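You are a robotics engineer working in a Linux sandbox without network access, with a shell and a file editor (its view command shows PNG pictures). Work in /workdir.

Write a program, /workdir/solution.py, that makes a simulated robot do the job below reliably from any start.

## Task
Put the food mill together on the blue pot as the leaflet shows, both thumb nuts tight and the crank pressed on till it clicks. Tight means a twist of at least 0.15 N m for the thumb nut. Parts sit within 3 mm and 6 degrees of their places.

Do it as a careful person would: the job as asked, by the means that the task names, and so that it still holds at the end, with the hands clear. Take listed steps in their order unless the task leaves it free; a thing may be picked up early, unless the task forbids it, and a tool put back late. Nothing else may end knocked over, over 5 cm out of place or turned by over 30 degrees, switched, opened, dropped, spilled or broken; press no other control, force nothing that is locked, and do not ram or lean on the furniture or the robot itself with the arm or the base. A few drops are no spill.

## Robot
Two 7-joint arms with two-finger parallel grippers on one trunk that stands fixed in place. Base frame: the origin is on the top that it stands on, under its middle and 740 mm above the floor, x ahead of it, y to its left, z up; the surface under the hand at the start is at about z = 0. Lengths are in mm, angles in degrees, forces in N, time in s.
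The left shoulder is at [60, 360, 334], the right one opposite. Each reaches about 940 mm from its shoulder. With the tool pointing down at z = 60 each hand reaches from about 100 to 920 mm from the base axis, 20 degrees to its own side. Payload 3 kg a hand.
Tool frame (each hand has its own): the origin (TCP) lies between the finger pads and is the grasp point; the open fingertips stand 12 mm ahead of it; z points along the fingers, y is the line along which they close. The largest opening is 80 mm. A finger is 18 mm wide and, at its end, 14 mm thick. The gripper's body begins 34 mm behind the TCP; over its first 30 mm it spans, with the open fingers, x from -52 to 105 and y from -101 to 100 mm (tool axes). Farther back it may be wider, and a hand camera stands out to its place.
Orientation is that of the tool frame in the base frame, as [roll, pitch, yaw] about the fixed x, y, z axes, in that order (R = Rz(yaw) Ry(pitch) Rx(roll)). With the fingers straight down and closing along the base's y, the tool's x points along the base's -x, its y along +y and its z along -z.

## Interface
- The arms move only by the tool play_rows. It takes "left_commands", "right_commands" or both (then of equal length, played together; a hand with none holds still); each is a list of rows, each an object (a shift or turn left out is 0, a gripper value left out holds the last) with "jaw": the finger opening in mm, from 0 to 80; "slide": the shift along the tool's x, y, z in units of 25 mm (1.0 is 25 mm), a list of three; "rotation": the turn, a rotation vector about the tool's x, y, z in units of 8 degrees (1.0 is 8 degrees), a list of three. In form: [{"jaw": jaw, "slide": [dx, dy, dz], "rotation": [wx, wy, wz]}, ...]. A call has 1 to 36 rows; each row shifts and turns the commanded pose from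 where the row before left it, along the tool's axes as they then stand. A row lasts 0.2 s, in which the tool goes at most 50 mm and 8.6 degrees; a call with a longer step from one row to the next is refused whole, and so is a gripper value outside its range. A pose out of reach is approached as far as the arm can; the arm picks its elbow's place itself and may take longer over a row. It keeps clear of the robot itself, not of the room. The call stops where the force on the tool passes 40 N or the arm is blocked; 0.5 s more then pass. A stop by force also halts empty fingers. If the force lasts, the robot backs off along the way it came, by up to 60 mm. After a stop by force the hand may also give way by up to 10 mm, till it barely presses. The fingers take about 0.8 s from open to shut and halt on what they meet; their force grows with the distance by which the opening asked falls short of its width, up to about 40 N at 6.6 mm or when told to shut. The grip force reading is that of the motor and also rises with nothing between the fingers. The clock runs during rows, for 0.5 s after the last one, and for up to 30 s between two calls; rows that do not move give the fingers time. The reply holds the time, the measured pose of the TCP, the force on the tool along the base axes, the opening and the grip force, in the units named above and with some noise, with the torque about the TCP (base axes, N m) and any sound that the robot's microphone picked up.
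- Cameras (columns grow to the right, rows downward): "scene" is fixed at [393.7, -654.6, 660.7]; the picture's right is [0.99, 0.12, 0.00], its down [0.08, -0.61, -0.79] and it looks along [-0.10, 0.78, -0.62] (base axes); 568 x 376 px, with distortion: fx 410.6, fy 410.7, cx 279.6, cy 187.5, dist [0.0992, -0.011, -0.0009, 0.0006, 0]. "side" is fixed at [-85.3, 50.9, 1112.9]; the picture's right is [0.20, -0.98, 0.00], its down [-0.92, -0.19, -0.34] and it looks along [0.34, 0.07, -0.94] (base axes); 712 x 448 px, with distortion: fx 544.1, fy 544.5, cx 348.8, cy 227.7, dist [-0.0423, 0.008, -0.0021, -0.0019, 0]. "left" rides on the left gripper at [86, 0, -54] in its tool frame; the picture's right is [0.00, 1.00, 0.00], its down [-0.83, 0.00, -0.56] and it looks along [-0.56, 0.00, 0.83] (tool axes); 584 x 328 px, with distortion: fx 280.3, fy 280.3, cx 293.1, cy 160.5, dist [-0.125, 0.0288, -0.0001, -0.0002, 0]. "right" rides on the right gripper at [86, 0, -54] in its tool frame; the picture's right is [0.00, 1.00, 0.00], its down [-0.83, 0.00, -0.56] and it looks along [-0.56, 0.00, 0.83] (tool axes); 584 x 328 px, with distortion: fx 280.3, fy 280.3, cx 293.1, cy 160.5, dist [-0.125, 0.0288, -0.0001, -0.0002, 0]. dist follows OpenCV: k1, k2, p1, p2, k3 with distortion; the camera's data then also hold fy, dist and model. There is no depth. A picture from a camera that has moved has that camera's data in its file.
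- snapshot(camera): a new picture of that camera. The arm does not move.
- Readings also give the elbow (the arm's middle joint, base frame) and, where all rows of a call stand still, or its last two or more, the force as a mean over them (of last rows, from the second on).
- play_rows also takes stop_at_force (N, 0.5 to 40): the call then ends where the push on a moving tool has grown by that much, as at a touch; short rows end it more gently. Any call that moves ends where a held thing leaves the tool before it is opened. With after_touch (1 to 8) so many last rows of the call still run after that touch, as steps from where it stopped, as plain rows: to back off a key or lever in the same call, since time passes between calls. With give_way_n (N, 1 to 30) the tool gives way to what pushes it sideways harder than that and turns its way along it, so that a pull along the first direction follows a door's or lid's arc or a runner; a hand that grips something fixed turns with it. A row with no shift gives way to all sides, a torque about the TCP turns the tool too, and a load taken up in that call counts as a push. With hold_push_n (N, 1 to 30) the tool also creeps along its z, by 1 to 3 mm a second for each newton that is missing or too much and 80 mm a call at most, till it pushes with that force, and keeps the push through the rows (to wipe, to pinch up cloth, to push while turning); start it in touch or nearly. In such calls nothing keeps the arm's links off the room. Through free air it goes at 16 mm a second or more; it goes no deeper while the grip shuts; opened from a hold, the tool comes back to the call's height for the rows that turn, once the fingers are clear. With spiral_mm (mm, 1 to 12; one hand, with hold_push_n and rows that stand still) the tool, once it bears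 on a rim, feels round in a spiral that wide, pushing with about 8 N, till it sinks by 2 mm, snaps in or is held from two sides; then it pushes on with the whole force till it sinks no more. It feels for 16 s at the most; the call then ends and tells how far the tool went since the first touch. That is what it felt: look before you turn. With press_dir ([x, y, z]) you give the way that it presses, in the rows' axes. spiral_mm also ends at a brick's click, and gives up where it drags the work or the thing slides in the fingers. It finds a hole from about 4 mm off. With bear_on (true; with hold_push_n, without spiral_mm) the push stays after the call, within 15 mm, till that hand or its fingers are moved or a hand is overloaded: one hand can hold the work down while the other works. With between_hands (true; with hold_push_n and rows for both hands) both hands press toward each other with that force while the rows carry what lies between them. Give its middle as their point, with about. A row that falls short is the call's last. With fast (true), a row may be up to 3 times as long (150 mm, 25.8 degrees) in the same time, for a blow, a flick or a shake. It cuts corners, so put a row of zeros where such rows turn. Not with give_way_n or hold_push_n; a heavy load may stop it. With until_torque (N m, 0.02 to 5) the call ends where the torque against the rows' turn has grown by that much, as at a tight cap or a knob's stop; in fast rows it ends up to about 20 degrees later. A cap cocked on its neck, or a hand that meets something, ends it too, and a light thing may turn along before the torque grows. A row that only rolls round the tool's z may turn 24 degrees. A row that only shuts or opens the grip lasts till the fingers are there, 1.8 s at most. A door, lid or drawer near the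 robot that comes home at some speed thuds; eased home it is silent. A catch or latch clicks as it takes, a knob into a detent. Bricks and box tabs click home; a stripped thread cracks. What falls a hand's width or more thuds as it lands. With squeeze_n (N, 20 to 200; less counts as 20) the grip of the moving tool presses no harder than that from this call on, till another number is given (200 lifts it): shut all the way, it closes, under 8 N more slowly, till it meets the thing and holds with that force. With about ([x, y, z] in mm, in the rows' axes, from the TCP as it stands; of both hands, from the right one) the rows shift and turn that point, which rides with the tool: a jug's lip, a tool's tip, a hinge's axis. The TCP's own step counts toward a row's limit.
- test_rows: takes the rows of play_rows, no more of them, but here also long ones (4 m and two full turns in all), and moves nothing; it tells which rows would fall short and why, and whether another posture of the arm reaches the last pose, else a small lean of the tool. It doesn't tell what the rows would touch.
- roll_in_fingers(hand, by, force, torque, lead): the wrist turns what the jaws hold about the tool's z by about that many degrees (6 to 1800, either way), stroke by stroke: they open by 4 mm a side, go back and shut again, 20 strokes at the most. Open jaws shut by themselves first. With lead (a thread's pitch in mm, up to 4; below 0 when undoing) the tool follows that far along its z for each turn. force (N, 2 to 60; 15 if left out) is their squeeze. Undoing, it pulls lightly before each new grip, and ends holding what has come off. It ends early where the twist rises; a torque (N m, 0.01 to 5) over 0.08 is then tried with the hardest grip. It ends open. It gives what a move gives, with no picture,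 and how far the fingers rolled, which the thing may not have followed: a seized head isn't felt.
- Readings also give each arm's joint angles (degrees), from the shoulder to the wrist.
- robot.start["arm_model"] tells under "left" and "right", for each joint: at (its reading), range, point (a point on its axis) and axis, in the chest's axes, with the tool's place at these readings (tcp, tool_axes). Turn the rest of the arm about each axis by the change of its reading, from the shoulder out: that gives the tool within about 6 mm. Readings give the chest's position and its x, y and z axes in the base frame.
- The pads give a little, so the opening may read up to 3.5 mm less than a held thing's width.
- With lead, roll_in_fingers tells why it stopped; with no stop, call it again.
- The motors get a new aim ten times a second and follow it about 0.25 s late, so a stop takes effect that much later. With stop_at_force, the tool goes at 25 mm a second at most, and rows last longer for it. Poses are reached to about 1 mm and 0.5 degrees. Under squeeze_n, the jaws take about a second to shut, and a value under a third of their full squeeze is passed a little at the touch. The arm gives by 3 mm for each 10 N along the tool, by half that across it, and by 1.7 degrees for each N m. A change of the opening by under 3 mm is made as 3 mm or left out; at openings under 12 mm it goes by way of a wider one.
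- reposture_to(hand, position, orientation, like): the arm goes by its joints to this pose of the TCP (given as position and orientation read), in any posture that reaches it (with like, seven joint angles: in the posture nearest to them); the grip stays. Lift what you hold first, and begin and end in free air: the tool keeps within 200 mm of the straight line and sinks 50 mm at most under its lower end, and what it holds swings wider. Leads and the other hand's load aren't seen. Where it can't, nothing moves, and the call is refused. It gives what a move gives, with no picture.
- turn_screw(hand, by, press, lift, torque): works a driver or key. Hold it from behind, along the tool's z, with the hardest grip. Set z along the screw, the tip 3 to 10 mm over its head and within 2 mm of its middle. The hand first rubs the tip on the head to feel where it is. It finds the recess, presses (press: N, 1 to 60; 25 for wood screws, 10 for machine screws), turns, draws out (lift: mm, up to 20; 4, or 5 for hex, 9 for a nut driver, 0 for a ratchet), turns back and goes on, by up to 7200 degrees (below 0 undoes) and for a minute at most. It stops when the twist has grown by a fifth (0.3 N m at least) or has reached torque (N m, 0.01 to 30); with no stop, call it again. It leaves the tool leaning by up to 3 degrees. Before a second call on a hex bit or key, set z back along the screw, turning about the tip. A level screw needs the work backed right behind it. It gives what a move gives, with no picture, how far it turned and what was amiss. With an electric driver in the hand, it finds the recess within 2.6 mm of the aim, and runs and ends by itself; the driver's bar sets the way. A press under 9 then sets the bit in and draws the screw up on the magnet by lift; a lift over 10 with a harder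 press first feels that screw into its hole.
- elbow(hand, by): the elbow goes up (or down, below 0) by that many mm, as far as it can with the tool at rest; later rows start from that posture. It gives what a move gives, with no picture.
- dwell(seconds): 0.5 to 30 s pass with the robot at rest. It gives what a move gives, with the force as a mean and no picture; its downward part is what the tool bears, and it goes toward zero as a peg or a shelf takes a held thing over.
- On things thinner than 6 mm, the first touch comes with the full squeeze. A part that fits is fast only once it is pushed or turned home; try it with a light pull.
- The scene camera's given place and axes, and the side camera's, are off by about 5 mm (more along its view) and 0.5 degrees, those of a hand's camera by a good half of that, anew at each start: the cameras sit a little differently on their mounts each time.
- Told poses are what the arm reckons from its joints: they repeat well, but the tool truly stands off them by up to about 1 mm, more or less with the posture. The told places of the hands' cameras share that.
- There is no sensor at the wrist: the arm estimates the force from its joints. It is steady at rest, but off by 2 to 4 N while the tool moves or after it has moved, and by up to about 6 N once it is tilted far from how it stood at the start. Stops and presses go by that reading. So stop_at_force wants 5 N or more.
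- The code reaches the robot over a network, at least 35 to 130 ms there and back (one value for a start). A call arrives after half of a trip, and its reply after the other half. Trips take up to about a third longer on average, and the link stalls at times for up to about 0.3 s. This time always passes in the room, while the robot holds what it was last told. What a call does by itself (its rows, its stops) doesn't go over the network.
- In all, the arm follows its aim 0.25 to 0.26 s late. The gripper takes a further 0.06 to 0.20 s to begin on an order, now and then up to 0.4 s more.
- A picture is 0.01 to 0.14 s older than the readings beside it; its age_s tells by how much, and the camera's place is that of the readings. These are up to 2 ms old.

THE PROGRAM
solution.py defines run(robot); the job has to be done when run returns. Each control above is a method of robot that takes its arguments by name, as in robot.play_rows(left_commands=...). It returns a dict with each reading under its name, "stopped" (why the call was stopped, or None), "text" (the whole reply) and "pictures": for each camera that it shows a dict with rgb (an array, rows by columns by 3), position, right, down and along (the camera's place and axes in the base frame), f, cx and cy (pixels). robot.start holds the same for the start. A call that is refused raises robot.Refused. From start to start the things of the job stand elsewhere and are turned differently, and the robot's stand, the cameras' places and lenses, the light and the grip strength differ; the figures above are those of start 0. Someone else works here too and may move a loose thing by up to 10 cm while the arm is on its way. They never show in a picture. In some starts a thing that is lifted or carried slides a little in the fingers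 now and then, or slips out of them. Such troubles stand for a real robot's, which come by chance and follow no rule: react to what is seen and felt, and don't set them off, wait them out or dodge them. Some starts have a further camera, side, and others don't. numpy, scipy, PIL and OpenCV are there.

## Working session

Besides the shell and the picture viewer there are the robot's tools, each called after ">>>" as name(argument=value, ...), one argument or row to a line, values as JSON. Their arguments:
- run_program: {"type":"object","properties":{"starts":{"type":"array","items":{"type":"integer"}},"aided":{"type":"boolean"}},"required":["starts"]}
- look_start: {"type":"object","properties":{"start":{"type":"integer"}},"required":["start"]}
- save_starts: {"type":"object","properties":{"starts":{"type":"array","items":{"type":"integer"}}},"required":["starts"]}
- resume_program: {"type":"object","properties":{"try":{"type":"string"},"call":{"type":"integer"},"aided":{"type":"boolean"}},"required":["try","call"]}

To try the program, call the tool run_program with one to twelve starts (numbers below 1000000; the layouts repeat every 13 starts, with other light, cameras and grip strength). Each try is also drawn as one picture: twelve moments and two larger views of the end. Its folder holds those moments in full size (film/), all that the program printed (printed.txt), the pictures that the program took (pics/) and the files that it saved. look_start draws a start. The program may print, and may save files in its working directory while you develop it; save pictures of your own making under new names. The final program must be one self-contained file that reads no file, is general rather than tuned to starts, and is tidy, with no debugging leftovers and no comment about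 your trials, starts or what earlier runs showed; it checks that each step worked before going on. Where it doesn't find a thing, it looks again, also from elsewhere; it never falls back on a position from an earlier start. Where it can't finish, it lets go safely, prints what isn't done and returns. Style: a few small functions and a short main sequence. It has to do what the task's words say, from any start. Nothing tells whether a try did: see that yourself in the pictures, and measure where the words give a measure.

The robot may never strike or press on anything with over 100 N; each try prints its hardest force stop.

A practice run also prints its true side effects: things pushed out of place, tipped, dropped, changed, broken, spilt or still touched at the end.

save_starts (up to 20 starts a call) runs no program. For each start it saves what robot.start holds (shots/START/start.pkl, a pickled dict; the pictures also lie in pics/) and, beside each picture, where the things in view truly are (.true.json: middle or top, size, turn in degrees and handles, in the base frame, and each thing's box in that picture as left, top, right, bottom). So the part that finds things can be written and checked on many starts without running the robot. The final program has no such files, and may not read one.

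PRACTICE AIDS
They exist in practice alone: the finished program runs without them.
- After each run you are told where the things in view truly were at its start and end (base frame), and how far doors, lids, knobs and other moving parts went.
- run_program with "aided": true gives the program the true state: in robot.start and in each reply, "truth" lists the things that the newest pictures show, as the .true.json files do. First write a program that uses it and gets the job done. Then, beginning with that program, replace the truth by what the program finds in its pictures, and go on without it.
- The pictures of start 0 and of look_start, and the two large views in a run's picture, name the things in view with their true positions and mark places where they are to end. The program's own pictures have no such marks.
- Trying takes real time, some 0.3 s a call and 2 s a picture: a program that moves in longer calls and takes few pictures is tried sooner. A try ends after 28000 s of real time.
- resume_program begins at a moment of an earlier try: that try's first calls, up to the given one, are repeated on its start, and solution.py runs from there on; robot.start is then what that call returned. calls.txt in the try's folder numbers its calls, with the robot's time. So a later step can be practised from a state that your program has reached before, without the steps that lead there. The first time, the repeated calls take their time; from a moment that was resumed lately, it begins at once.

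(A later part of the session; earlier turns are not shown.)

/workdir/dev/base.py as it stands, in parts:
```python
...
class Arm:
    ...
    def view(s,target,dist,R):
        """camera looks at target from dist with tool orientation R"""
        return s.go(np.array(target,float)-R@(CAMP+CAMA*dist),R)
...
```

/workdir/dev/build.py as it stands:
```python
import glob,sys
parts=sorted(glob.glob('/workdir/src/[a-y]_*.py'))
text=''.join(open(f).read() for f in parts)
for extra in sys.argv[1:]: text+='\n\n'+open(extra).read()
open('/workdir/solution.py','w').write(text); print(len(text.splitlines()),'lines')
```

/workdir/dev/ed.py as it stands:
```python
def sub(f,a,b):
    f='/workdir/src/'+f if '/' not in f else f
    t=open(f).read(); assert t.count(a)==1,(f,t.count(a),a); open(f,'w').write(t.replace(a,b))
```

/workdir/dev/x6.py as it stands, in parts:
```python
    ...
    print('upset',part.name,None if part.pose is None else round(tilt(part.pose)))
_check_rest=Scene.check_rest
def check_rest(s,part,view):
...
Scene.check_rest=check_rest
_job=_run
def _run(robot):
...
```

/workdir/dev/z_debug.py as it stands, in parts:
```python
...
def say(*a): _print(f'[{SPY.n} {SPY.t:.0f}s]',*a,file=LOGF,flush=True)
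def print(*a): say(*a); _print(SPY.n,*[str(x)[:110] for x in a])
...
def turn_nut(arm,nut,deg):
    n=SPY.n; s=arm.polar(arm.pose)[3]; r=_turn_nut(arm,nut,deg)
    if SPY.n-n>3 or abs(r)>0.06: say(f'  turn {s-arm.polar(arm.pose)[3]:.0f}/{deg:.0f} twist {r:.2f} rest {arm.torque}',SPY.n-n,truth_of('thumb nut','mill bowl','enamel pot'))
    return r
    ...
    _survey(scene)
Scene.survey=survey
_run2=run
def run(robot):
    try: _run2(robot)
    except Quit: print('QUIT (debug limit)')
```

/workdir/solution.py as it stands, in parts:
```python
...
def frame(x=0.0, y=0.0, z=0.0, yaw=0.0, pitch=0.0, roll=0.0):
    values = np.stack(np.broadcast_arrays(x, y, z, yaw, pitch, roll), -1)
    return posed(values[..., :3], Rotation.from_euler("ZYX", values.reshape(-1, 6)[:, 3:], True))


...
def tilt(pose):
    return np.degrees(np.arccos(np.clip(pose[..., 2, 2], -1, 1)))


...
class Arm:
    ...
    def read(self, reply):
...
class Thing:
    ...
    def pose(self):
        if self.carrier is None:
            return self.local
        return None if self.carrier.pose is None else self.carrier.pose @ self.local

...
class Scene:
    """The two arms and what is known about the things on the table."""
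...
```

```bash
cd /workdir && export OMP_NUM_THREADS=1 OPENBLAS_NUM_THREADS=1 && cat > dev/x8.py <<'EOF'
_insert=insert; _aim=aim; TWIST=[0]
def aim(part,turn,height): return _aim(part,turn,height)@frame(yaw=TWIST[0])
def insert(scene,arm,part,turn):
    if part is scene.crank: TWIST[0]=[0,13,-13][int(scene.pot.pose[1,3]/10)%3]; print('crank twisted by',TWIST[0])
    try: _insert(scene,arm,part,turn)
    finally: TWIST[0]=0
EOF
python - <<'EOF'
exec(open('/workdir/dev/ed.py').read())
sub('/workdir/dev/z_debug.py',"rest {arm.torque}',SPY.n-n,","rest {arm.torque}',SPY.n-n,f'z{arm.pose[2,3]:.1f}',")
sub('/workdir/dev/z_debug.py',"Scene.survey=survey\n","""Scene.survey=survey
_check_rest=Scene.check_rest
def check_rest(s,part,view):
    c=[x for x in SPY.truth if x['name'][:5]==part.name[:5]]
    t=min(c,key=lambda x:np.hypot(*(x['centre'][:2]-part.pose[:2,3]))) if c else {}
    b=round(tilt(part.pose)); QUIET[0]=1
    try: _check_rest(s,part,view)
    finally:
        QUIET[0]=0; say('  REST',part.name,'pic',view.k,'believed',b,'->',round(tilt(part.pose)),'true',t.get('tilt'),t.get('centre'))
Scene.check_rest=check_rest
""")
t=open('/workdir/dev/x6.py').read(); a=t.index('_check_rest=Scene'); b=t.index('_job=_run'); open('/workdir/dev/x6.py','w').write(t[:a]+t[b:])
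EOF
python dev/build.py dev/z_debug.py dev/x8.py; python -m pyflakes solution.py 2>/dev/null | head; timeout 400 python dev/fake.py 3 | tail -12
```

```text
1652 lines
layout 3
    (overhead carry) paddle
    crank seat 0.3s None
    crank shift 0.3s 23.2 right (r728 z19 s-50 l-31) -> (r623 z32 s-112 l60) +0.0
    (overhead carry) crank
```

>>> run_program(
  starts=[84,85,86,87,88,89,90,91,92,93,94,95],
  aided=true,
)

```text
start 84: the program ran to its end; ended at 1730 s after 862 calls; force stops 0; side effects: none; picture: runs/050_start84/film.png
truly, at the start (base frame, mm): enamel pot middle [524.0, 20.0, 45.0], turned 20.0 degrees; mill bowl middle [572.0, -281.0, 48.0], turned -7.0 degrees; sieve disc middle [512.0, 228.0, 10.0], turned 85.0 degrees; mill paddle middle [356.0, 488.0, 52.0], turned -155.0 degrees; spacer sleeve middle [634.0, 248.0, 8.0], turned -121.0 degrees; cross bar middle [311.0, 284.0, 18.0], turned 80.0 degrees; thumb nut middle [348.0, 112.0, 8.0], turned 37.0 degrees; thumb nut middle [707.0, 308.0, 8.0], turned -177.0 degrees; mill crank middle [543.0, 414.0, 10.0], turned 90.0 degrees; bar rest middle [311.0, 284.0, 7.0], turned 80.0 degrees
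truly, at the end (base frame, mm): enamel pot middle [524.0, 20.0, 45.0], turned 20.0 degrees; mill bowl middle [523.0, 20.0, 108.0], turned 19.0 degrees; sieve disc middle [523.0, 19.0, 73.0], turned 72.0 degrees; mill paddle middle [524.0, 23.0, 120.0], turned 127.0 degrees; spacer sleeve middle [524.0, 20.0, 126.0], turned -141.0 degrees; cross bar middle [523.0, 20.0, 139.0], turned 19.0 degrees; thumb nut middle [431.0, -12.0, 151.0], turned 7.0 degrees; thumb nut middle [616.0, 52.0, 151.0], turned 157.0 degrees; mill crank middle [553.0, 31.0, 179.0], turned 19.0 degrees
430 Setback: the thumb nut isn't where it was
810 crank twisted by 13
862 The mill is together.
862 END real 3040 cpu 263

start 85: the program ran to its end; ended at 2082 s after 1066 calls; force stops 0; side effects: none; picture: runs/050_start85/film.png
truly, at the start (base frame, mm): enamel pot middle [204.0, 196.0, 45.0], turned -83.0 degrees; mill bowl middle [290.0, 510.0, 48.0], turned -109.0 degrees; sieve disc middle [419.0, 220.0, 10.0], turned -162.0 degrees; mill paddle middle [293.0, -153.0, 52.0], turned -22.0 degrees; spacer sleeve middle [309.0, -312.0, 8.0], turned 102.0 degrees; cross bar middle [483.0, -76.0, 18.0], turned -89.0 degrees; thumb nut middle [396.0, -186.0, 8.0], turned 154.0 degrees; thumb nut middle [154.0, -173.0, 8.0], turned 94.0 degrees; mill crank middle [122.0, -19.0, 10.0], turned 135.0 degrees; leaflet middle [681.0, 139.0, 133.0], turned -100.0 degrees; bar rest middle [483.0, -76.0, 7.0], turned -89.0 degrees
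truly, at the end (base frame, mm): enamel pot middle [204.0, 197.0, 45.0], turned -83.0 degrees; mill bowl middle [204.0, 197.0, 108.0], turned -84.0 degrees; sieve disc middle [203.0, 198.0, 73.0], turned -121.0 degrees; mill paddle middle [203.0, 194.0, 120.0], turned -63.0 degrees; spacer sleeve middle [204.0, 197.0, 126.0], turned 103.0 degrees; cross bar middle [204.0, 198.0, 139.0], turned -84.0 degrees; thumb nut middle [215.0, 100.0, 151.0], turned -146.0 degrees; thumb nut middle [193.0, 295.0, 151.0], turned 17.0 degrees; mill crank middle [207.0, 166.0, 179.0], turned -84.0 degrees
94 Setback: the sieve disc isn't where it was
569 Setback: the thumb nut slipped out of the fingers
1008 crank twisted by 13
1066 The mill is together.
1066 END real 3668 cpu 353

start 86: the program ran to its end; ended at 2490 s after 1195 calls; force stops 0; side effects: none; picture: runs/050_start86/film.png
truly, at the start (base frame, mm): enamel pot middle [357.0, -197.0, 45.0], turned -1.0 degrees; mill bowl middle [360.0, 116.0, 48.0], turned -8.0 degrees; sieve disc middle [195.0, -295.0, 10.0], turned -97.0 degrees; mill paddle middle [156.0, -654.0, 52.0], turned -57.0 degrees; spacer sleeve middle [242.0, -417.0, 8.0], turned -50.0 degrees; cross bar middle [409.0, -466.0, 18.0], turned -107.0 degrees; thumb nut middle [471.0, -191.0, 8.0], turned 91.0 degrees; thumb nut middle [526.0, -533.0, 8.0], turned 15.0 degrees; mill crank middle [307.0, -611.0, 10.0], turned 164.0 degrees; leaflet middle [671.0, -208.0, 133.0], turned -103.0 degrees; bar rest middle [409.0, -466.0, 7.0], turned -107.0 degrees
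truly, at the end (base frame, mm): enamel pot middle [357.0, -197.0, 45.0], turned -1.0 degrees; mill bowl middle [357.0, -197.0, 108.0], turned -2.0 degrees; sieve disc middle [357.0, -198.0, 73.0], turned -102.0 degrees; mill paddle middle [359.0, -197.0, 120.0], turned 72.0 degrees; spacer sleeve middle [356.0, -198.0, 126.0], turned 3.0 degrees; cross bar middle [357.0, -197.0, 139.0], turned -2.0 degrees; thumb nut middle [259.0, -194.0, 151.0], turned 47.0 degrees; thumb nut middle [455.0, -200.0, 151.0], turned 20.0 degrees; mill crank middle [326.0, -198.0, 179.0], turned 179.0 degrees
83 Setback: the sieve disc isn't where it was
856 Setback: the crank slipped out of the fingers
935 Setback: the crank slipped out of the fingers
994 Setback: the crank slipped out of the fingers
1056 Setback: the crank slipped out of the fingers
1136 crank twisted by -13
1195 The mill is together.
1195 END real 3917 cpu 440

start 87: the program ran to its end; ended at 2103 s after 1114 calls; force stops 0; side effects: none; picture: runs/050_start87/film.png
truly, at the start (base frame, mm): enamel pot middle [505.0, -18.0, 45.0], turned 3.0 degrees; mill bowl middle [441.0, -409.0, 48.0], turned -144.0 degrees; sieve disc middle [717.0, 91.0, 10.0], turned -154.0 degrees; mill paddle middle [504.0, 375.0, 52.0], turned -88.0 degrees; spacer sleeve middle [391.0, 147.0, 8.0], turned 61.0 degrees; cross bar middle [321.0, 171.0, 18.0], turned 90.0 degrees; thumb nut middle [386.0, 26.0, 8.0], turned -9.0 degrees; thumb nut middle [646.0, 197.0, 8.0], turned 25.0 degrees; mill crank middle [394.0, 389.0, 10.0], turned -138.0 degrees; bar rest middle [321.0, 171.0, 7.0], turned 90.0 degrees; leaflet middle [157.0, -47.0, 133.0], turned 90.0 degrees
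truly, at the end (base frame, mm): enamel pot middle [505.0, -18.0, 45.0], turned 3.0 degrees; mill bowl middle [504.0, -18.0, 108.0], turned -178.0 degrees; sieve disc middle [505.0, -18.0, 73.0], turned -145.0 degrees; mill paddle middle [502.0, -19.0, 120.0], turned -102.0 degrees; spacer sleeve middle [504.0, -18.0, 126.0], turned 50.0 degrees; cross bar middle [505.0, -18.0, 139.0], turned 2.0 degrees; thumb nut middle [602.0, -14.0, 151.0], turned -16.0 degrees; thumb nut middle [406.0, -21.0, 151.0], turned -17.0 degrees; mill crank middle [473.0, -19.0, 179.0], turned -177.0 degrees
110 Setback: the sieve disc isn't where it was
169 Setback: the sieve disc slipped out of the fingers
972 Setback: the crank slipped out of the fingers
1050 crank twisted by -13
1114 The mill is together.
1114 END real 3598 cpu 372

start 88: the program ran to its end; ended at 1987 s after 991 calls; force stops 0; side effects: none; picture: runs/050_start88/film.png
truly, at the start (base frame, mm): enamel pot middle [318.0, -279.0, 45.0], turned 2.0 degrees; mill bowl middle [390.0, 38.0, 48.0], turned -167.0 degrees; sieve disc middle [200.0, -615.0, 10.0], turned 151.0 degrees; mill paddle middle [391.0, -683.0, 52.0], turned 165.0 degrees; spacer sleeve middle [521.0, -163.0, 8.0], turned -48.0 degrees; cross bar middle [472.0, -461.0, 18.0], turned -92.0 degrees; thumb nut middle [438.0, -213.0, 8.0], turned -123.0 degrees; thumb nut middle [551.0, -552.0, 8.0], turned 123.0 degrees; mill crank middle [290.0, -487.0, 10.0], turned 174.0 degrees; leaflet middle [686.0, -140.0, 133.0], turned -82.0 degrees; bar rest middle [472.0, -461.0, 7.0], turned -92.0 degrees
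truly, at the end (base frame, mm): enamel pot middle [318.0, -279.0, 45.0], turned 2.0 degrees; mill bowl middle [318.0, -281.0, 108.0], turned -178.0 degrees; sieve disc middle [318.0, -280.0, 73.0], turned -144.0 degrees; mill paddle middle [317.0, -282.0, 120.0], turned -104.0 degrees; spacer sleeve middle [320.0, -281.0, 126.0], turned -65.0 degrees; cross bar middle [319.0, -281.0, 139.0], turned 2.0 degrees; thumb nut middle [416.0, -277.0, 151.0], turned -135.0 degrees; thumb nut middle [220.0, -284.0, 151.0], turned 158.0 degrees; mill crank middle [351.0, -279.0, 179.0], turned 2.0 degrees
928 crank twisted by -13
991 The mill is together.
991 END real 3359 cpu 272

start 89: the program ran to its end; ended at 1805 s after 882 calls; force stops 0; side effects: none; picture: runs/050_start89/film.png
truly, at the start (base frame, mm): enamel pot middle [281.0, 172.0, 45.0], turned -76.0 degrees; mill bowl middle [378.0, 428.0, 48.0], turned -88.0 degrees; sieve disc middle [209.0, -50.0, 10.0], turned -118.0 degrees; mill paddle middle [422.0, -263.0, 52.0], turned 38.0 degrees; spacer sleeve middle [474.0, 132.0, 8.0], turned 167.0 degrees; cross bar middle [425.0, -65.0, 18.0], turned -115.0 degrees; thumb nut middle [520.0, 270.0, 8.0], turned 142.0 degrees; thumb nut middle [117.0, -212.0, 8.0], turned 2.0 degrees; mill crank middle [253.0, -252.0, 10.0], turned 175.0 degrees; leaflet middle [692.0, 180.0, 133.0], turned -81.0 degrees; bar rest middle [425.0, -65.0, 7.0], turned -115.0 degrees
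truly, at the end (base frame, mm): enamel pot middle [281.0, 172.0, 45.0], turned -76.0 degrees; mill bowl middle [280.0, 172.0, 108.0], turned -76.0 degrees; sieve disc middle [280.0, 172.0, 73.0], turned -102.0 degrees; mill paddle middle [282.0, 174.0, 120.0], turned 116.0 degrees; spacer sleeve middle [281.0, 171.0, 126.0], turned -167.0 degrees; cross bar middle [281.0, 172.0, 139.0], turned -76.0 degrees; thumb nut middle [257.0, 267.0, 151.0], turned 130.0 degrees; thumb nut middle [304.0, 77.0, 151.0], turned -42.0 degrees; mill crank middle [288.0, 141.0, 179.0], turned -76.0 degrees
825 crank twisted by -13
882 The mill is together.
882 END real 3214 cpu 254

start 90: the program ran to its end; ended at 1937 s after 958 calls; force stops 0; side effects: none; picture: runs/050_start90/film.png
truly, at the start (base frame, mm): enamel pot middle [266.0, 187.0, 45.0], turned -90.0 degrees; mill bowl middle [299.0, 504.0, 48.0], turned -123.0 degrees; sieve disc middle [280.0, -52.0, 10.0], turned -122.0 degrees; mill paddle middle [417.0, -273.0, 52.0], turned -128.0 degrees; spacer sleeve middle [338.0, 302.0, 8.0], turned 9.0 degrees; cross bar middle [532.0, -84.0, 18.0], turned -86.0 degrees; thumb nut middle [475.0, 186.0, 8.0], turned -137.0 degrees; thumb nut middle [353.0, 58.0, 8.0], turned 176.0 degrees; mill crank middle [131.0, -91.0, 10.0], turned -82.0 degrees; bar rest middle [532.0, -84.0, 7.0], turned -86.0 degrees; leaflet middle [636.0, 275.0, 133.0], turned -93.0 degrees
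truly, at the end (base frame, mm): enamel pot middle [266.0, 187.0, 45.0], turned -90.0 degrees; mill bowl middle [266.0, 187.0, 108.0], turned 90.0 degrees; sieve disc middle [267.0, 187.0, 73.0], turned -121.0 degrees; mill paddle middle [265.0, 184.0, 120.0], turned -89.0 degrees; spacer sleeve middle [266.0, 186.0, 126.0], turned 5.0 degrees; cross bar middle [267.0, 186.0, 139.0], turned -90.0 degrees; thumb nut middle [266.0, 285.0, 151.0], turned -128.0 degrees; thumb nut middle [267.0, 89.0, 151.0], turned 159.0 degrees; mill crank middle [267.0, 154.0, 179.0], turned -89.0 degrees
787 crank twisted by 0
800 Setback: the crank doesn't sit on its seat
958 The mill is together.
958 END real 3317 cpu 353

start 91: the program ran to its end; ended at 3807 s after 1870 calls; force stops 0; side effects: none; picture: runs/050_start91/film.png
truly, at the start (base frame, mm): enamel pot middle [183.0, 148.0, 45.0], turned -98.0 degrees; mill bowl middle [364.0, 452.0, 48.0], turned 78.0 degrees; sieve disc middle [72.0, -135.0, 10.0], turned 88.0 degrees; mill paddle middle [326.0, -172.0, 52.0], turned -10.0 degrees; spacer sleeve middle [350.0, 93.0, 8.0], turned -25.0 degrees; cross bar middle [507.0, 53.0, 18.0], turned -80.0 degrees; thumb nut middle [356.0, 22.0, 8.0], turned 136.0 degrees; thumb nut middle [432.0, -220.0, 8.0], turned -8.0 degrees; mill crank middle [165.0, -17.0, 10.0], turned 36.0 degrees; leaflet middle [671.0, 127.0, 133.0], turned -89.0 degrees; bar rest middle [507.0, 53.0, 7.0], turned -80.0 degrees
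truly, at the end (base frame, mm): enamel pot middle [183.0, 147.0, 45.0], turned -98.0 degrees; mill bowl middle [183.0, 147.0, 108.0], turned 83.0 degrees; sieve disc middle [183.0, 148.0, 73.0], turned -153.0 degrees; mill paddle middle [184.0, 145.0, 120.0], turned -36.0 degrees; spacer sleeve middle [183.0, 148.0, 126.0], turned -1.0 degrees; cross bar middle [184.0, 147.0, 139.0], turned -97.0 degrees; thumb nut middle [195.0, 245.0, 151.0], turned 139.0 degrees; thumb nut middle [171.0, 50.0, 151.0], turned -1.0 degrees; mill crank middle [201.0, 173.0, 180.0], turned 55.0 degrees
511 Setback: the thumb nut isn't where it was
900 crank twisted by -13
913 Setback: the crank doesn't sit on its seat
1049 Setback: the crank doesn't sit on its seat
1185 Setback: the crank doesn't sit on its seat
1321 Setback: the crank doesn't sit on its seat
1457 Setback: the crank doesn't sit on its seat
1593 Setback: the crank doesn't sit on its seat
1729 Setback: the crank doesn't sit on its seat
1865 Setback: the crank doesn't sit on its seat
1870 END real 5528 cpu 1112
1870 QUIT (debug limit)

start 92: the program ran to its end; ended at 2142 s after 1106 calls; force stops 0; side effects: none; picture: runs/050_start92/film.png
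truly, at the start (base frame, mm): enamel pot middle [405.0, 168.0, 45.0], turned -77.0 degrees; mill bowl middle [305.0, 513.0, 48.0], turned 21.0 degrees; sieve disc middle [158.0, -7.0, 10.0], turned -74.0 degrees; mill paddle middle [244.0, -284.0, 52.0], turned 62.0 degrees; spacer sleeve middle [299.0, -46.0, 8.0], turned -23.0 degrees; cross bar middle [416.0, -89.0, 18.0], turned -79.0 degrees; thumb nut middle [202.0, 157.0, 8.0], turned -1.0 degrees; thumb nut middle [494.0, -4.0, 8.0], turned 20.0 degrees; mill crank middle [304.0, -183.0, 10.0], turned 0.0 degrees; leaflet middle [689.0, 239.0, 133.0], turned -83.0 degrees; bar rest middle [416.0, -89.0, 7.0], turned -79.0 degrees
truly, at the end (base frame, mm): enamel pot middle [405.0, 168.0, 45.0], turned -77.0 degrees; mill bowl middle [406.0, 167.0, 108.0], turned -76.0 degrees; sieve disc middle [405.0, 167.0, 73.0], turned -90.0 degrees; mill paddle middle [407.0, 169.0, 120.0], turned 90.0 degrees; spacer sleeve middle [405.0, 167.0, 126.0], turned -26.0 degrees; cross bar middle [405.0, 167.0, 139.0], turned 104.0 degrees; thumb nut middle [383.0, 263.0, 151.0], turned -29.0 degrees; thumb nut middle [429.0, 72.0, 151.0], turned 20.0 degrees; mill crank middle [412.0, 137.0, 179.0], turned -77.0 degrees
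186 Setback: the cross bar slipped out of the fingers
245 Setback: the cross bar slipped out of the fingers
943 Setback: the crank slipped out of the fingers
1042 crank twisted by 13
1106 The mill is together.
1106 END real 3548 cpu 349

start 93: the program ran to its end; ended at 1937 s after 952 calls; force stops 0; side effects: none; picture: runs/050_start93/film.png
truly, at the start (base frame, mm): enamel pot middle [468.0, 1.0, 45.0], turned 175.0 degrees; mill bowl middle [576.0, -336.0, 48.0], turned -65.0 degrees; sieve disc middle [625.0, 223.0, 10.0], turned -5.0 degrees; mill paddle middle [398.0, 463.0, 52.0], turned -5.0 degrees; spacer sleeve middle [691.0, 326.0, 8.0], turned -99.0 degrees; cross bar middle [340.0, 283.0, 18.0], turned 97.0 degrees; thumb nut middle [337.0, 48.0, 8.0], turned 116.0 degrees; thumb nut middle [518.0, 210.0, 8.0], turned -62.0 degrees; mill crank middle [609.0, 41.0, 10.0], turned -101.0 degrees; bar rest middle [340.0, 283.0, 7.0], turned 97.0 degrees
truly, at the end (base frame, mm): enamel pot middle [468.0, 1.0, 45.0], turned 175.0 degrees; mill bowl middle [468.0, 1.0, 108.0], turned -6.0 degrees; sieve disc middle [466.0, 1.0, 73.0], turned -42.0 degrees; mill paddle middle [465.0, -2.0, 120.0], turned -64.0 degrees; spacer sleeve middle [466.0, 0.0, 126.0], turned -160.0 degrees; cross bar middle [467.0, 0.0, 139.0], turned -6.0 degrees; thumb nut middle [370.0, 11.0, 151.0], turned 100.0 degrees; thumb nut middle [565.0, -9.0, 151.0], turned -118.0 degrees; mill crank middle [436.0, 4.0, 179.0], turned 175.0 degrees
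144 Setback: the paddle slipped out of the fingers
229 Setback: the spacer slipped out of the fingers
919 crank twisted by 0
952 The mill is together.
952 END real 3444 cpu 302

start 94: the program ran to its end; ended at 1772 s after 885 calls; force stops 0; side effects: none; picture: runs/050_start94/film.png
truly, at the start (base frame, mm): enamel pot middle [622.0, 82.0, 45.0], turned 172.0 degrees; mill bowl middle [925.0, 89.0, 48.0], turned -67.0 degrees; sieve disc middle [433.0, 236.0, 10.0], turned -97.0 degrees; mill paddle middle [84.0, 168.0, 52.0], turned -9.0 degrees; spacer sleeve middle [357.0, -109.0, 8.0], turned 20.0 degrees; cross bar middle [328.0, 29.0, 18.0], turned 179.0 degrees; thumb nut middle [224.0, 243.0, 8.0], turned 128.0 degrees; thumb nut middle [348.0, 124.0, 8.0], turned -102.0 degrees; mill crank middle [326.0, 349.0, 10.0], turned -72.0 degrees; leaflet middle [674.0, -263.0, 133.0], turned 176.0 degrees; bar rest middle [328.0, 29.0, 7.0], turned 179.0 degrees
truly, at the end (base frame, mm): enamel pot middle [622.0, 82.0, 45.0], turned 172.0 degrees; mill bowl middle [622.0, 83.0, 108.0], turned -8.0 degrees; sieve disc middle [622.0, 82.0, 73.0], turned -107.0 degrees; mill paddle middle [622.0, 79.0, 120.0], turned -54.0 degrees; spacer sleeve middle [622.0, 82.0, 126.0], turned 57.0 degrees; cross bar middle [623.0, 82.0, 139.0], turned 171.0 degrees; thumb nut middle [525.0, 97.0, 151.0], turned 72.0 degrees; thumb nut middle [719.0, 68.0, 151.0], turned -164.0 degrees; mill crank middle [592.0, 87.0, 179.0], turned 171.0 degrees
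828 crank twisted by -13
885 The mill is together.
885 END real 3047 cpu 234

start 95: the program ran to its end; ended at 1755 s after 845 calls; force stops 0; side effects: none; picture: runs/050_start95/film.png
truly, at the start (base frame, mm): enamel pot middle [543.0, 151.0, 45.0], turned 105.0 degrees; mill bowl middle [871.0, 103.0, 48.0], turned -164.0 degrees; sieve disc middle [283.0, 296.0, 10.0], turned 154.0 degrees; mill paddle middle [133.0, -82.0, 52.0], turned -157.0 degrees; spacer sleeve middle [631.0, -86.0, 8.0], turned -19.0 degrees; cross bar middle [333.0, -45.0, 18.0], turned -176.0 degrees; thumb nut middle [101.0, 80.0, 8.0], turned 54.0 degrees; thumb nut middle [305.0, 127.0, 8.0], turned 76.0 degrees; mill crank middle [525.0, -41.0, 10.0], turned 113.0 degrees; leaflet middle [664.0, -269.0, 133.0], turned -169.0 degrees; bar rest middle [333.0, -45.0, 7.0], turned -176.0 degrees
truly, at the end (base frame, mm): enamel pot middle [543.0, 151.0, 45.0], turned 105.0 degrees; mill bowl middle [543.0, 152.0, 108.0], turned 106.0 degrees; sieve disc middle [543.0, 152.0, 73.0], turned 140.0 degrees; mill paddle middle [542.0, 149.0, 120.0], turned -73.0 degrees; spacer sleeve middle [544.0, 152.0, 126.0], turned -6.0 degrees; cross bar middle [544.0, 153.0, 139.0], turned -74.0 degrees; thumb nut middle [571.0, 58.0, 151.0], turned -1.0 degrees; thumb nut middle [515.0, 246.0, 151.0], turned 47.0 degrees; mill crank middle [552.0, 123.0, 179.0], turned -74.0 degrees
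805 crank twisted by 0
845 The mill is together.
845 END real 2965 cpu 221
```

```bash
cd /workdir && cat src/h_job.py
```

```text
# ---------------------------------------------------------------- handling

NUDGES = [(0, 0), (0, 0), *((r * np.cos(a), r * np.sin(a)) for r in (1.2, 2.4)
                            for a in np.radians([0, 180, 60, 240, 120, 300]))]


def rise(scene, arm):
    """Bring an arm up over everything on the table."""
    above, known = arm.overhead(arm.pose)[0], scene.leaflet.pose is not None
    if gap(arm.pose, above)[0] > 10 and not arm.stowed:
        for leg in known and route(arm, above, scene.obstacles(arm.load)) or arm.climb():
            arm.follow(leg, exactly=False)
        if arm.pose[2, 3] < 330:
            raise Setback(f"the {arm.name} arm can't rise")


def park(scene, arm):
    rise(scene, arm)
    arm.stow()


def travel(scene, arm, goal):
    """Go to a pose: with a load by a low way if there is an easy one, else from overhead."""
    arm.tried.append(goal)
    obstacles = scene.obstacles(arm.load)
    legs = arm.load and route(arm, goal, obstacles, 0.3)
    if not legs:
        rise(scene, arm)
        arm.swing(goal)
        legs = route(arm, goal, obstacles)
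    if not legs:
        raise Setback(f"there is no free way for the {arm.name} hand")
    for leg in legs:
        arm.follow(leg)


def approach(scene, arm, part, grip):
    """Bring the open hand near a part, looking at it on the way; returns the views."""
    arm.jaws(part.width + 24)
    travel(scene, arm, backed(part.pose @ grip, 90))
    views = [arm.look()]
    if part.shape in (NUT, SPACER):
        scene.check_rest(part, views[0])
    scene.track(part, views, ON_TABLE)
    arm.settle(backed(part.pose @ grip, 35))
    views.append(arm.look())
    scene.track(part, views[1:], ON_TABLE)
    scene.track(part, views, ON_TABLE)
    return views


def shut_on(arm, part):
    arm.jaws(0)
    if abs(arm.opening - part.widths).min() > 4:
        raise Setback(f"the fingers missed the {part.name}")


def grasp(arm, part, grip):
    tool = part.pose @ grip
    if arm.feel(tool, 3) and gap(arm.pose, tool)[0] > 3 and arm.feel(tool):
        raise Setback(f"the fingers met something beside the {part.name}")
    shut_on(arm, part)


def take(scene, arm, part, grip):
    approach(scene, arm, part, grip)
    grasp(arm, part, grip)
    error = (inverse(arm.pose) @ part.pose @ grip)[:3, 3] * (1, 0, 1)
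    part.put(arm.pose @ frame(*error) @ inverse(grip), arm)
    arm.load, arm.held = part, part.local
    arm.move(backed(arm.pose, 45), 10)


def let_go(arm, part):
    if arm.load:
        part.put(part.pose)
    arm.jaws(part.width + 16)
    arm.move(arm.pose @ frame(*arm.pose[2, :3] * (45, 0, 45)), 10)


def shift(scene, part):
    """Set a part down on a free spot, from where it's easier to take."""
    _, arm, grip, goal, lift = plan_shift(scene, part)
    if not arm.load:
        take(scene, arm, part, grip)
    travel(scene, arm, raised(goal, lift + 50) @ inverse(part.local))
    seen = scene.track_load(arm, arm.look())
    arm.feel(raised(goal, lift - 1) @ inverse(part.local))
    if seen and (part.pose - goal)[2, 3] > lift + 6:
        raise Setback(f"the {part.name} met something over the table")
    let_go(arm, part)
    part.put(goal)
    park(scene, arm)


def uncover(scene, part):
    """Move a part's loose neighbours aside for as long as no arm can take it."""
    for other in scene.loose_parts(part, 160):
        if easiest_grip(scene, part) < 99:
            return
        if easiest_grip(scene, other) < 99:
            shift(scene, other)


def clear_hands(scene):
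    """Put down what the hands hold and take them away."""
    for arm in scene.arms:
        if arm.load:
            shift(scene, arm.load)
        if not arm.stowed:
            arm.jaws(arm.opening + 12)
            park(scene, arm)


def abandon(arm):
    """Lower what a hand still holds till it rests on something, and let go of it."""
    with contextlib.suppress(Setback, arm.robot.Refused):
        if arm.load and arm.feel(raised(arm.pose, -arm.pose[2, 3]), 4):
            let_go(arm, arm.load)


# ---------------------------------------------------------------- the steps

def aim(part, turn, height):
    """Where a part should be, so high over its seat, to go onto its mate."""
    place, mate = part.places()[turn], part.seat.mate
    if mate:
        level = (place - mate.pose)[2, 3] + part.seat.mouth
        off = (mate.pose @ frame(z=level) - place)[:2, 3]
        place = frame(*off * (0.5 if part.shape is BAR else 1)) @ place
    return raised(place, height)


def sight(scene, arm, part, needed=False):
    """Look at a held part and at what it goes onto."""
    view, seat = arm.look(), part.seat
    if not scene.track_load(arm, view):
        raise Setback(f"the {part.name} has shifted in the fingers")
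    scene.track(seat.base, [view], ON_POT if seat.base.seated else ON_TABLE, needed)
    if seat.mate:
        scene.track(seat.mate, [view], IN_BOWL)


def insert(scene, arm, part, turn):
    """Lower a held part onto its seat, trying a little to the side where it catches."""
    seat, hover = part.seat, HOVER - part.places()[turn][2, 3]
    caught = min(seat.mouth / 2, 7)
    travel(scene, arm, aim(part, turn, hover) @ inverse(part.local))
    sight(scene, arm, part, needed=True)
    for nudge in NUDGES:
        arm.feel(aim(part, turn, seat.mouth + 7) @ inverse(part.local), 5, 8)
        sight(scene, arm, part)
        start, end = (frame(*nudge) @ aim(part, turn, height) @ inverse(part.local)
                      for height in (seat.mouth + 3, seat.drop - 1.5))
        arm.settle(start)
        arm.feel(end)
        if (arm.pose - end)[2, 3] < caught + 1.5:
            sight(scene, arm, part)
            off = part.pose - aim(part, turn, seat.drop)
            if np.hypot(*off[:2, 3]) < 4 and off[2, 3] < caught and tilt(part.pose) < 5:
                return
    raise Setback(f"the {part.name} won't go onto its seat")


def check_seat(scene, arm, part, turns):
    """Look whether a part sits on its seat at one of these turns, and not high or askew."""
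    view, base = arm.look(), part.seat.base
    for turn in turns:
        part.put(aim(part, turn, 0), base)
        scene.track(base, [view], ON_POT, False)
        place, others = aim(part, turn, 0), scene.bodies(part)
        pose, score = fit(part.shape, place, [view], others, IN_BOWL)
        askew = fit(part.shape, place, [view], others, ASKEW)[1]
        if score > max(0.5, askew - 0.13) and gap(pose, place)[0] < 4.5:
            return part.put(frame(*pose[:2, 3], place[2, 3], bearing(pose[:3, 0])), base)
    part.put(None)
    raise Setback(f"the {part.name} doesn't sit on its seat")


def inspect(scene, part):
    """Look from above whether a part that isn't on the table has got onto its seat."""
    arm, (tool,) = plan_stroke(scene, np.r_[part.places()[0][:2, 3], HOVER + 35], 80, 1)
    arm.jaws(80)
    travel(scene, arm, tool)
    check_seat(scene, arm, part, range(part.seat.turns))


def make_room(scene):
    """Move the parts that would be hard to get at with the bowl on the pot."""
    bowl = scene.bowl
    if any(thing.pose is None for thing in scene.things):
        raise Setback("not all things can be seen")
    for part in scene.loose_parts(scene.pot, 220):
        lying = bowl.pose
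        bowl.put(bowl.places()[0])
        hemmed_in = part is not bowl and easiest_grip(scene, part) > 7
        bowl.put(lying)
        if hemmed_in:
            uncover(scene, part)
            shift(scene, part)


def mount(scene, part):
    """Put a part onto its seat, first moving or turning it where no arm can do that at once."""
    if part.pose is None:
        return inspect(scene, part)
    uncover(scene, part)
    for dearest in (9, 14, np.inf, np.inf):
        found = plan_seating(scene, part)
        if found.cost < dearest:
            _, arm, grip, turn, _ = found
            take(scene, arm, part, grip)
            insert(scene, arm, part, turn)
            let_go(arm, part)
            return check_seat(scene, arm, part, [turn])
        shift(scene, part)
    raise Setback(f"no arm can bring the {part.name} to its seat")


def turn_nut(arm, nut, degrees):
    """Grip a nut, turn it clockwise along its thread and let go; returns the twist that it took.

    That twist is the fall of the reading as the fingers open, which is free of its drift.
    It's 0 for a stroke that meets no resistance, after which the reading is unsteady.
    """
    down = -arm.pose[2, :3]
    row = {"slide": (down * 4 / 360 / 25).tolist(), "rotation": (down * 4 / 8).tolist()}
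    shut_on(arm, nut)
    resisted = arm.play([row] * int(degrees / 4), until_torque=0.2)
    if resisted:
        arm.play([row] * 2)
    twisting = arm.torque
    arm.jaws(36)
    return twisting - arm.torque if resisted else 0


def tighten(scene, nut):
    """Screw a nut down, stroke by stroke, till it's tight."""
    arm, stroke = plan_stroke(scene, np.r_[nut.places()[0][:2, 3], nut.height + 10], 36, 28)
    middle, end = stroke[len(stroke) // 2], arm.polar(stroke[-1])[3]
    arm.jaws(36)
    travel(scene, arm, raised(middle, 50))
    scene.track(scene.bowl, [arm.look()], ON_POT)
    stroke[:, :2, 3] = nut.places()[0][:2, 3]
    arm.feel(middle, 4)
    excess = 0
    for _ in range(100):
        if arm.polar(arm.pose)[3] - end < 20:
            arm.follow(arm.sweep(arm.pose, stroke[0]))
        twisting = turn_nut(arm, nut, min(arm.polar(arm.pose)[3] - end, 48))
        excess = max(0, excess + twisting - 0.16)
        if excess > 0.1:
            break
    else:
        raise Setback("the thumb nut doesn't come tight")
    nut.put(raised(nut.places()[0], -6), scene.bowl)
    arm.follow(arm.sweep(arm.pose, middle))
    arm.move(raised(middle, 50), 10)
    scene.track(scene.bowl, [arm.look()], ON_TABLE, False)


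def misfit(part):
    """The shift and the turn that would bring a seated part to its nearest place."""
    place = min(part.places(), key=lambda place: gap(place, part.pose)[1])
    return (place - part.pose)[:2, 3], wrap(bearing(place[:3, 0]) - bearing(part.pose[:3, 0]))


def slide(arm, part, grip, way, turn):
    """Shift and turn a part on its seat without lifting it."""
    grasp(arm, part, grip)
    goal = frame(*way) @ part.pose @ frame(yaw=turn)
    tool = goal @ inverse(part.pose) @ arm.pose
    if not arm.feel(tool, 1):
        arm.settle(tool)
    part.put(goal, part.carrier)
    let_go(arm, part)


def centre_bowl(scene, allowed):
    """Slide the bowl back to its place on the pot if the work has walked it off."""
    def within(limit):
        way, turn = misfit(scene.bowl)
        return np.hypot(*way) < limit and abs(turn) < 1.7 * limit

    if within(allowed):
        return
    arm, grip = plan_hold(scene, scene.bowl)
    for enough in (1.2, 1.3, 1.4, 1.6, 2, 2.5):
        scene.track_bowl_and_pot(approach(scene, arm, scene.bowl, grip), 0.2)
        if within(enough):
            return
        slide(arm, scene.bowl, grip, *misfit(scene.bowl))
    raise Setback("the bowl can't be centred on the pot")


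def align_crank(scene):
    """Turn the crank till it lies along the bar, as it may have turned in the fingers."""
    crank = scene.crank
    for _ in range(4):
        if abs(misfit(crank)[1]) < 3.5:
            return
        arm, grip = plan_hold(scene, crank)
        approach(scene, arm, crank, grip)
        slide(arm, crank, grip, (0, 0), misfit(crank)[1])
        scene.track(crank, [arm.look()], IN_BOWL)
        park(scene, arm)
    raise Setback("the crank won't stay in line with the bar")


def press_crank(scene):
    """Press on the crank's hub with the shut fingers, harder each time, till it clicks."""
    arm, (tool,) = plan_stroke(scene, scene.crank.pose[:3, 3] + (0, 0, 40), 0, 1)
    if any(arm.clicked for arm in scene.arms):
        return
    travel(scene, arm, raised(tool, 50))
    scene.track(scene.bowl, [arm.look()], ON_POT)
    arm.jaws(0)
    tool[:2, 3] = scene.crank.pose[:2, 3] - 12 * tool[:2, 2]
    for force in (15, 25, 35, 40):
        arm.settle(tool)
        arm.feel(raised(tool, -16 - 0.8 * force), 1.5, force)
        arm.move(raised(tool, 10), 10)
        if arm.clicked:
            return scene.track(scene.bowl, [arm.look()], ON_POT, False)
    raise Setback("the crank doesn't click")


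def attempt(scene, step, *arguments):
    """Do a step, starting afresh after each setback; returns whether it was done."""
    for arm in scene.arms:
        arm.tried.clear()
    unsure = not scene.surveys
    for _ in range(12):
        try:
            clear_hands(scene)
            if unsure:
                scene.survey()
            step(scene, *arguments)
            return True
        except (Setback, scene.arms[0].robot.Refused) as setback:
            print("Setback:", setback)
            unsure = not isinstance(setback, Rethink)
    return False


def run(robot):
    scene = Scene(robot)
    steps = [("make room round the pot", make_room)]
    steps += [(f"put on the {part.name}", mount, part)
              for part in (scene.bowl, scene.disc, scene.paddle, scene.spacer, scene.bar)]
    for nut in scene.nuts:
        steps += [("put on a thumb nut", mount, nut), ("tighten it", tighten, nut)]
    steps += [("see whether the pot has turned", Scene.survey), ("centre the bowl", centre_bowl, 0),
              ("put on the crank", mount, scene.crank), ("press it home", press_crank),
              ("turn it along the bar", align_crank), ("check the bowl's place", centre_bowl, 2)]
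    while steps and attempt(scene, *steps[0][1:]):
        steps.pop(0)
    if not attempt(scene, clear_hands):
        for arm in scene.arms:
            abandon(arm)
    print("Not done: " + ", ".join(step[0] for step in steps) if steps else "The mill is together.")
```

```bash
cd /workdir && cat src/f_scene.py
```

```text
# ---------------------------------------------------------------- the scene

# A seat lies at `point` of its base, at any of `turns` even turns. The part meets its
# `mate` `mouth` mm above the seat and is let go `drop` mm above it.
Seat = namedtuple("Seat", "base mate point turns mouth drop")
SURVEY = [(40, 380, 42), (5, 380, 42), (-30, 380, 42), (-65, 380, 42),
          (-50, 570, 12), (-20, 570, 12), (10, 570, 12), (40, 570, 12)]


def any_side(x=0, z=0):
    return frame(x, 0, z, np.arange(0, 360, 10))


def both_ways(frames):
    return np.concatenate([frames, frames @ frame(yaw=180)])


class Thing:
    """Lies on the table, sits on another thing or rides in a hand (its carrier).

    The jaws hold it, one of `widths` apart, along the y axis of one of the frames in `grips`,
    which lists them by their cost.
    """

    def __init__(self, name, shape, widths=(0,), grips=None, seat=None):
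        self.name, self.shape, self.grips, self.seat = name, shape, grips, seat
        self.widths, self.width = np.array(widths), max(widths)
        self.put(None)

    @property
    def pose(self):
        if self.carrier is None:
            return self.local
        return None if self.carrier.pose is None else self.carrier.pose @ self.local

    @property
    def seated(self):
        return isinstance(self.carrier, Thing)

    @property
    def height(self):
        """Of its seat, over the table."""
        return self.seat.point[2] + self.seat.base.height if self.seat else 0

    def put(self, pose, carrier=None):
        self.carrier = carrier
        self.local = pose if carrier is None else inverse(carrier.pose) @ pose

    def places(self):
        """The poses that it may take on its seat."""
        base, turns = self.seat.base.pose, np.arange(0, 360, 360 / self.seat.turns)
        middle = apply(base, np.array([self.seat.point]))[0]
        return frame(*middle, bearing(base[:3, 0]) + turns)


class Scene:
    """The two arms and what is known about the things on the table."""

    def __init__(self, robot):
        self.arms = [Arm(robot, "left"), Arm(robot, "right")]
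        self.chance, self.surveys, self.table = np.random.default_rng(0), 0, None
        self.leaflet, self.pot = Thing("leaflet", LEAFLET), Thing("pot", POT)
        self.bar_rest = Thing("bar rest", BAR_REST)
        walls = frame(yaw=[35, 55, 125, 145, 215, 235, 305, 325]) @ frame(0, 80.7, 65, roll=-26)
        bowl = Thing("bowl", BOWL, [3], {0: both_ways(walls)},
                     Seat(self.pot, None, (0, 0, 60), 2, 35, 0))
        disc = Thing("sieve disc", DISC, [17], {0: any_side(z=23)},
                     Seat(bowl, None, (0, 0, 3), 12, 19, 19))
        paddle = Thing("paddle", PADDLE, [8], {0: any_side(z=82)},
                       Seat(bowl, disc, (0, 0, 7), 6, 10, 0))
        spacer = Thing("spacer", SPACER, [17], {0: any_side(z=13)},
                       Seat(bowl, paddle, (0, 0, 58), 12, 54, 13))
        bar = Thing("cross bar", BAR, [24], {0: both_ways(frame(z=[12])),
                                             20: both_ways(frame(x=[-70, -25, 25, 70], z=12)),
                                             30: both_ways(frame(y=[1, -1], z=10, roll=[-12, 12]))},
                    Seat(bowl, paddle, (0, 0, 75), 2, 37, 0))
        nuts = [Thing("thumb nut", NUT, [25], {0: any_side(z=14), 1: any_side(z=19), 2: any_side()},
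                      Seat(bowl, None, (x, 0, 89), 12, 6, 0)) for x in (98, -98)]
        crank = Thing("crank", CRANK, [19, 5], {0: any_side(z=18), 1: any_side(x=58.3, z=27),
                                                20: frame(30, 0, 2.65, roll=[90, -90])},
                      Seat(bowl, paddle, (0, 0, 101), 2, 11, 0))
        self.bowl, self.disc, self.paddle, self.spacer = bowl, disc, paddle, spacer
        self.bar, self.nuts, self.crank = bar, nuts, crank
        self.things = [self.leaflet, self.pot, bowl, disc, bar, crank, paddle, *nuts, spacer]

    def bodies(self, *without):
        things = [thing for thing in [*self.things, self.bar_rest] if thing not in without]
        return [(STAND, np.eye(4))] + [(t.shape, t.pose) for t in things if t.pose is not None]

    def loose_parts(self, near, reach):
        """The parts that lie within reach of a thing, the nearest first."""
        parts = [part for part in self.things if part.seat and not part.seated and part is not near]
        distances = {part: gap(part.pose, near.pose)[0] for part in parts if part.pose is not None}
        return [part for part in sorted(distances, key=distances.get) if distances[part] < reach]

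    def points(self, without):
        return np.vstack([apply(pose, shape.points) for shape, pose in self.bodies(without)])

    def obstacles(self, without=None):
        return cKDTree(self.points(without))

    def look_around(self):
        """Pictures of the table from both hands, from new viewpoints each time."""
        views = []
        for arm in self.arms:
            shots = []
            arm.jaws(80)
            arm.swing(arm.home)
            for station in SURVEY:
                aside = self.chance.uniform(-1, 1, 3) * (12, 20, 8) * (self.surveys > 0)
                arm.follow(arm.sweep(arm.pose, arm.station(*station + aside)))
                shots.append((arm.snap(), arm.pose))
            arm.follow(arm.sweep(arm.pose, arm.overhead(arm.home)[0]))
            arm.stow()
            if not self.surveys:
                arm.calibrate([picture for picture, _ in shots])
            views += [View(shot, tool @ arm.mount, [(OPEN_JAWS, tool)]) for shot, tool in shots]
        self.surveys += 1
        return views

    def look_of(self, thing):
        if thing is self.bowl.carrier:
            bowl = [apply(self.bowl.local, solid) for solid in BOWL.solids]
            return Shape([*POT.solids, *bowl], "blue", symmetry=2)
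        return thing.shape

    def survey(self):
        """Find all loose things anew, looking up to three times."""
        views, loose = [], {thing: thing.pose for thing in self.things if not thing.seated}
        for _ in range(3):
            views += self.look_around()
            self.table = table_top(views)
            for thing in loose:
                thing.put(None)
            for thing, last in sorted(loose.items(), key=lambda item: item[1] is None):
                thing.put(search(self.look_of(thing), views, self.bodies(), self.table, last))
            if all(thing.pose is not None for thing in loose):
                break
        if self.pot.pose is None:
            self.pot.put(loose[self.pot])
            raise Setback("the pot can't be seen")
        if self.bowl.seated:
            self.track_bowl_and_pot(best_views(POT, self.pot.pose, views, []), 8)
        if self.bar.pose is not None and tilt(self.bar.pose) < 1 and 7 < self.bar.pose[2, 3] < 21:
            self.bar_rest.put(raised(self.bar.pose, -14))

    def track(self, thing, views, spread, needed=True):
        """Update a thing's pose from pictures that may show it where it was."""
        rests = [frame(z=thing.height)] if thing.seated else thing.shape.rests
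        shape, start, others = thing.shape, levelled(thing.pose, rests), self.bodies(thing)
        if np.greater(gap(start, thing.pose), 5).any():
            start, spread = thing.pose, ASKEW
        if thing is self.bar.carrier:
            shape, others = BARRED_BOWL, self.bodies(thing, self.bar)
        views = [view for view in views if view.outline(shape, start, others)[2].sum() > 70]
        pose, score = fit(shape, start, views, others, spread)
        if score > 0.4:
            thing.put(pose, thing.carrier)
        elif views and needed:
            raise Setback(f"the {thing.name} isn't where it was")

    def check_rest(self, part, view):
        """Tell from near by which way up a small round part lies, as that hardly shows from afar.

        A nut's collar shows only faintly from above, so upside down is given a head start.
        """
        shape, poses = part.shape, [part.pose]
        middle = apply(part.pose, shape.points).mean(0)
        for rest in shape.rests:
            turns = frame(*middle[:2], 0, np.arange(0, 360, 30 if 0 < tilt(rest) < 180 else 360))
            poses += list(turns @ frame(*-apply(rest, shape.points).mean(0)[:2]) @ rest)
        fits = [fit(shape, pose, [view], self.bodies(part), (*ON_TABLE[:5], 10)) for pose in poses]
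        pose, score = max(fits, key=lambda found: (found[1] + 0.04 * (found is fits[0])
                                                   + 0.08 * (tilt(found[0]) > 170)))
        if score > 0.5 and pose[:3, 2] @ part.pose[:3, 2] < 0.95:
            part.put(levelled(pose, shape.rests))
            raise Rethink(f"the {part.name} lies another way")

    def track_bowl_and_pot(self, views, turn):
        """Update both poses, the pot's by about so many degrees at most."""
        self.track(self.bowl, views, ON_TABLE, False)
        seen = self.bowl.pose
        self.track(self.pot, views, (*ON_TABLE[:5], turn), False)
        self.bowl.put(seen, self.pot)

    def track_load(self, arm, view):
        """Update the pose of the thing in the fingers; returns whether it was made out."""
        part, start = arm.load, arm.pose @ arm.held
        fits = [fit(part.shape, start, [view], self.bodies(part), spread, arm.pose)
                for spread in IN_HAND]
        best = np.argmax([score - 0.05 * i for i, (_, score) in enumerate(fits)])
        pose, score = fits[best]
        if score > 0.36:
            part.put(pose, arm)
            arm.held = part.local if best else arm.held
        return score > 0.36
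```

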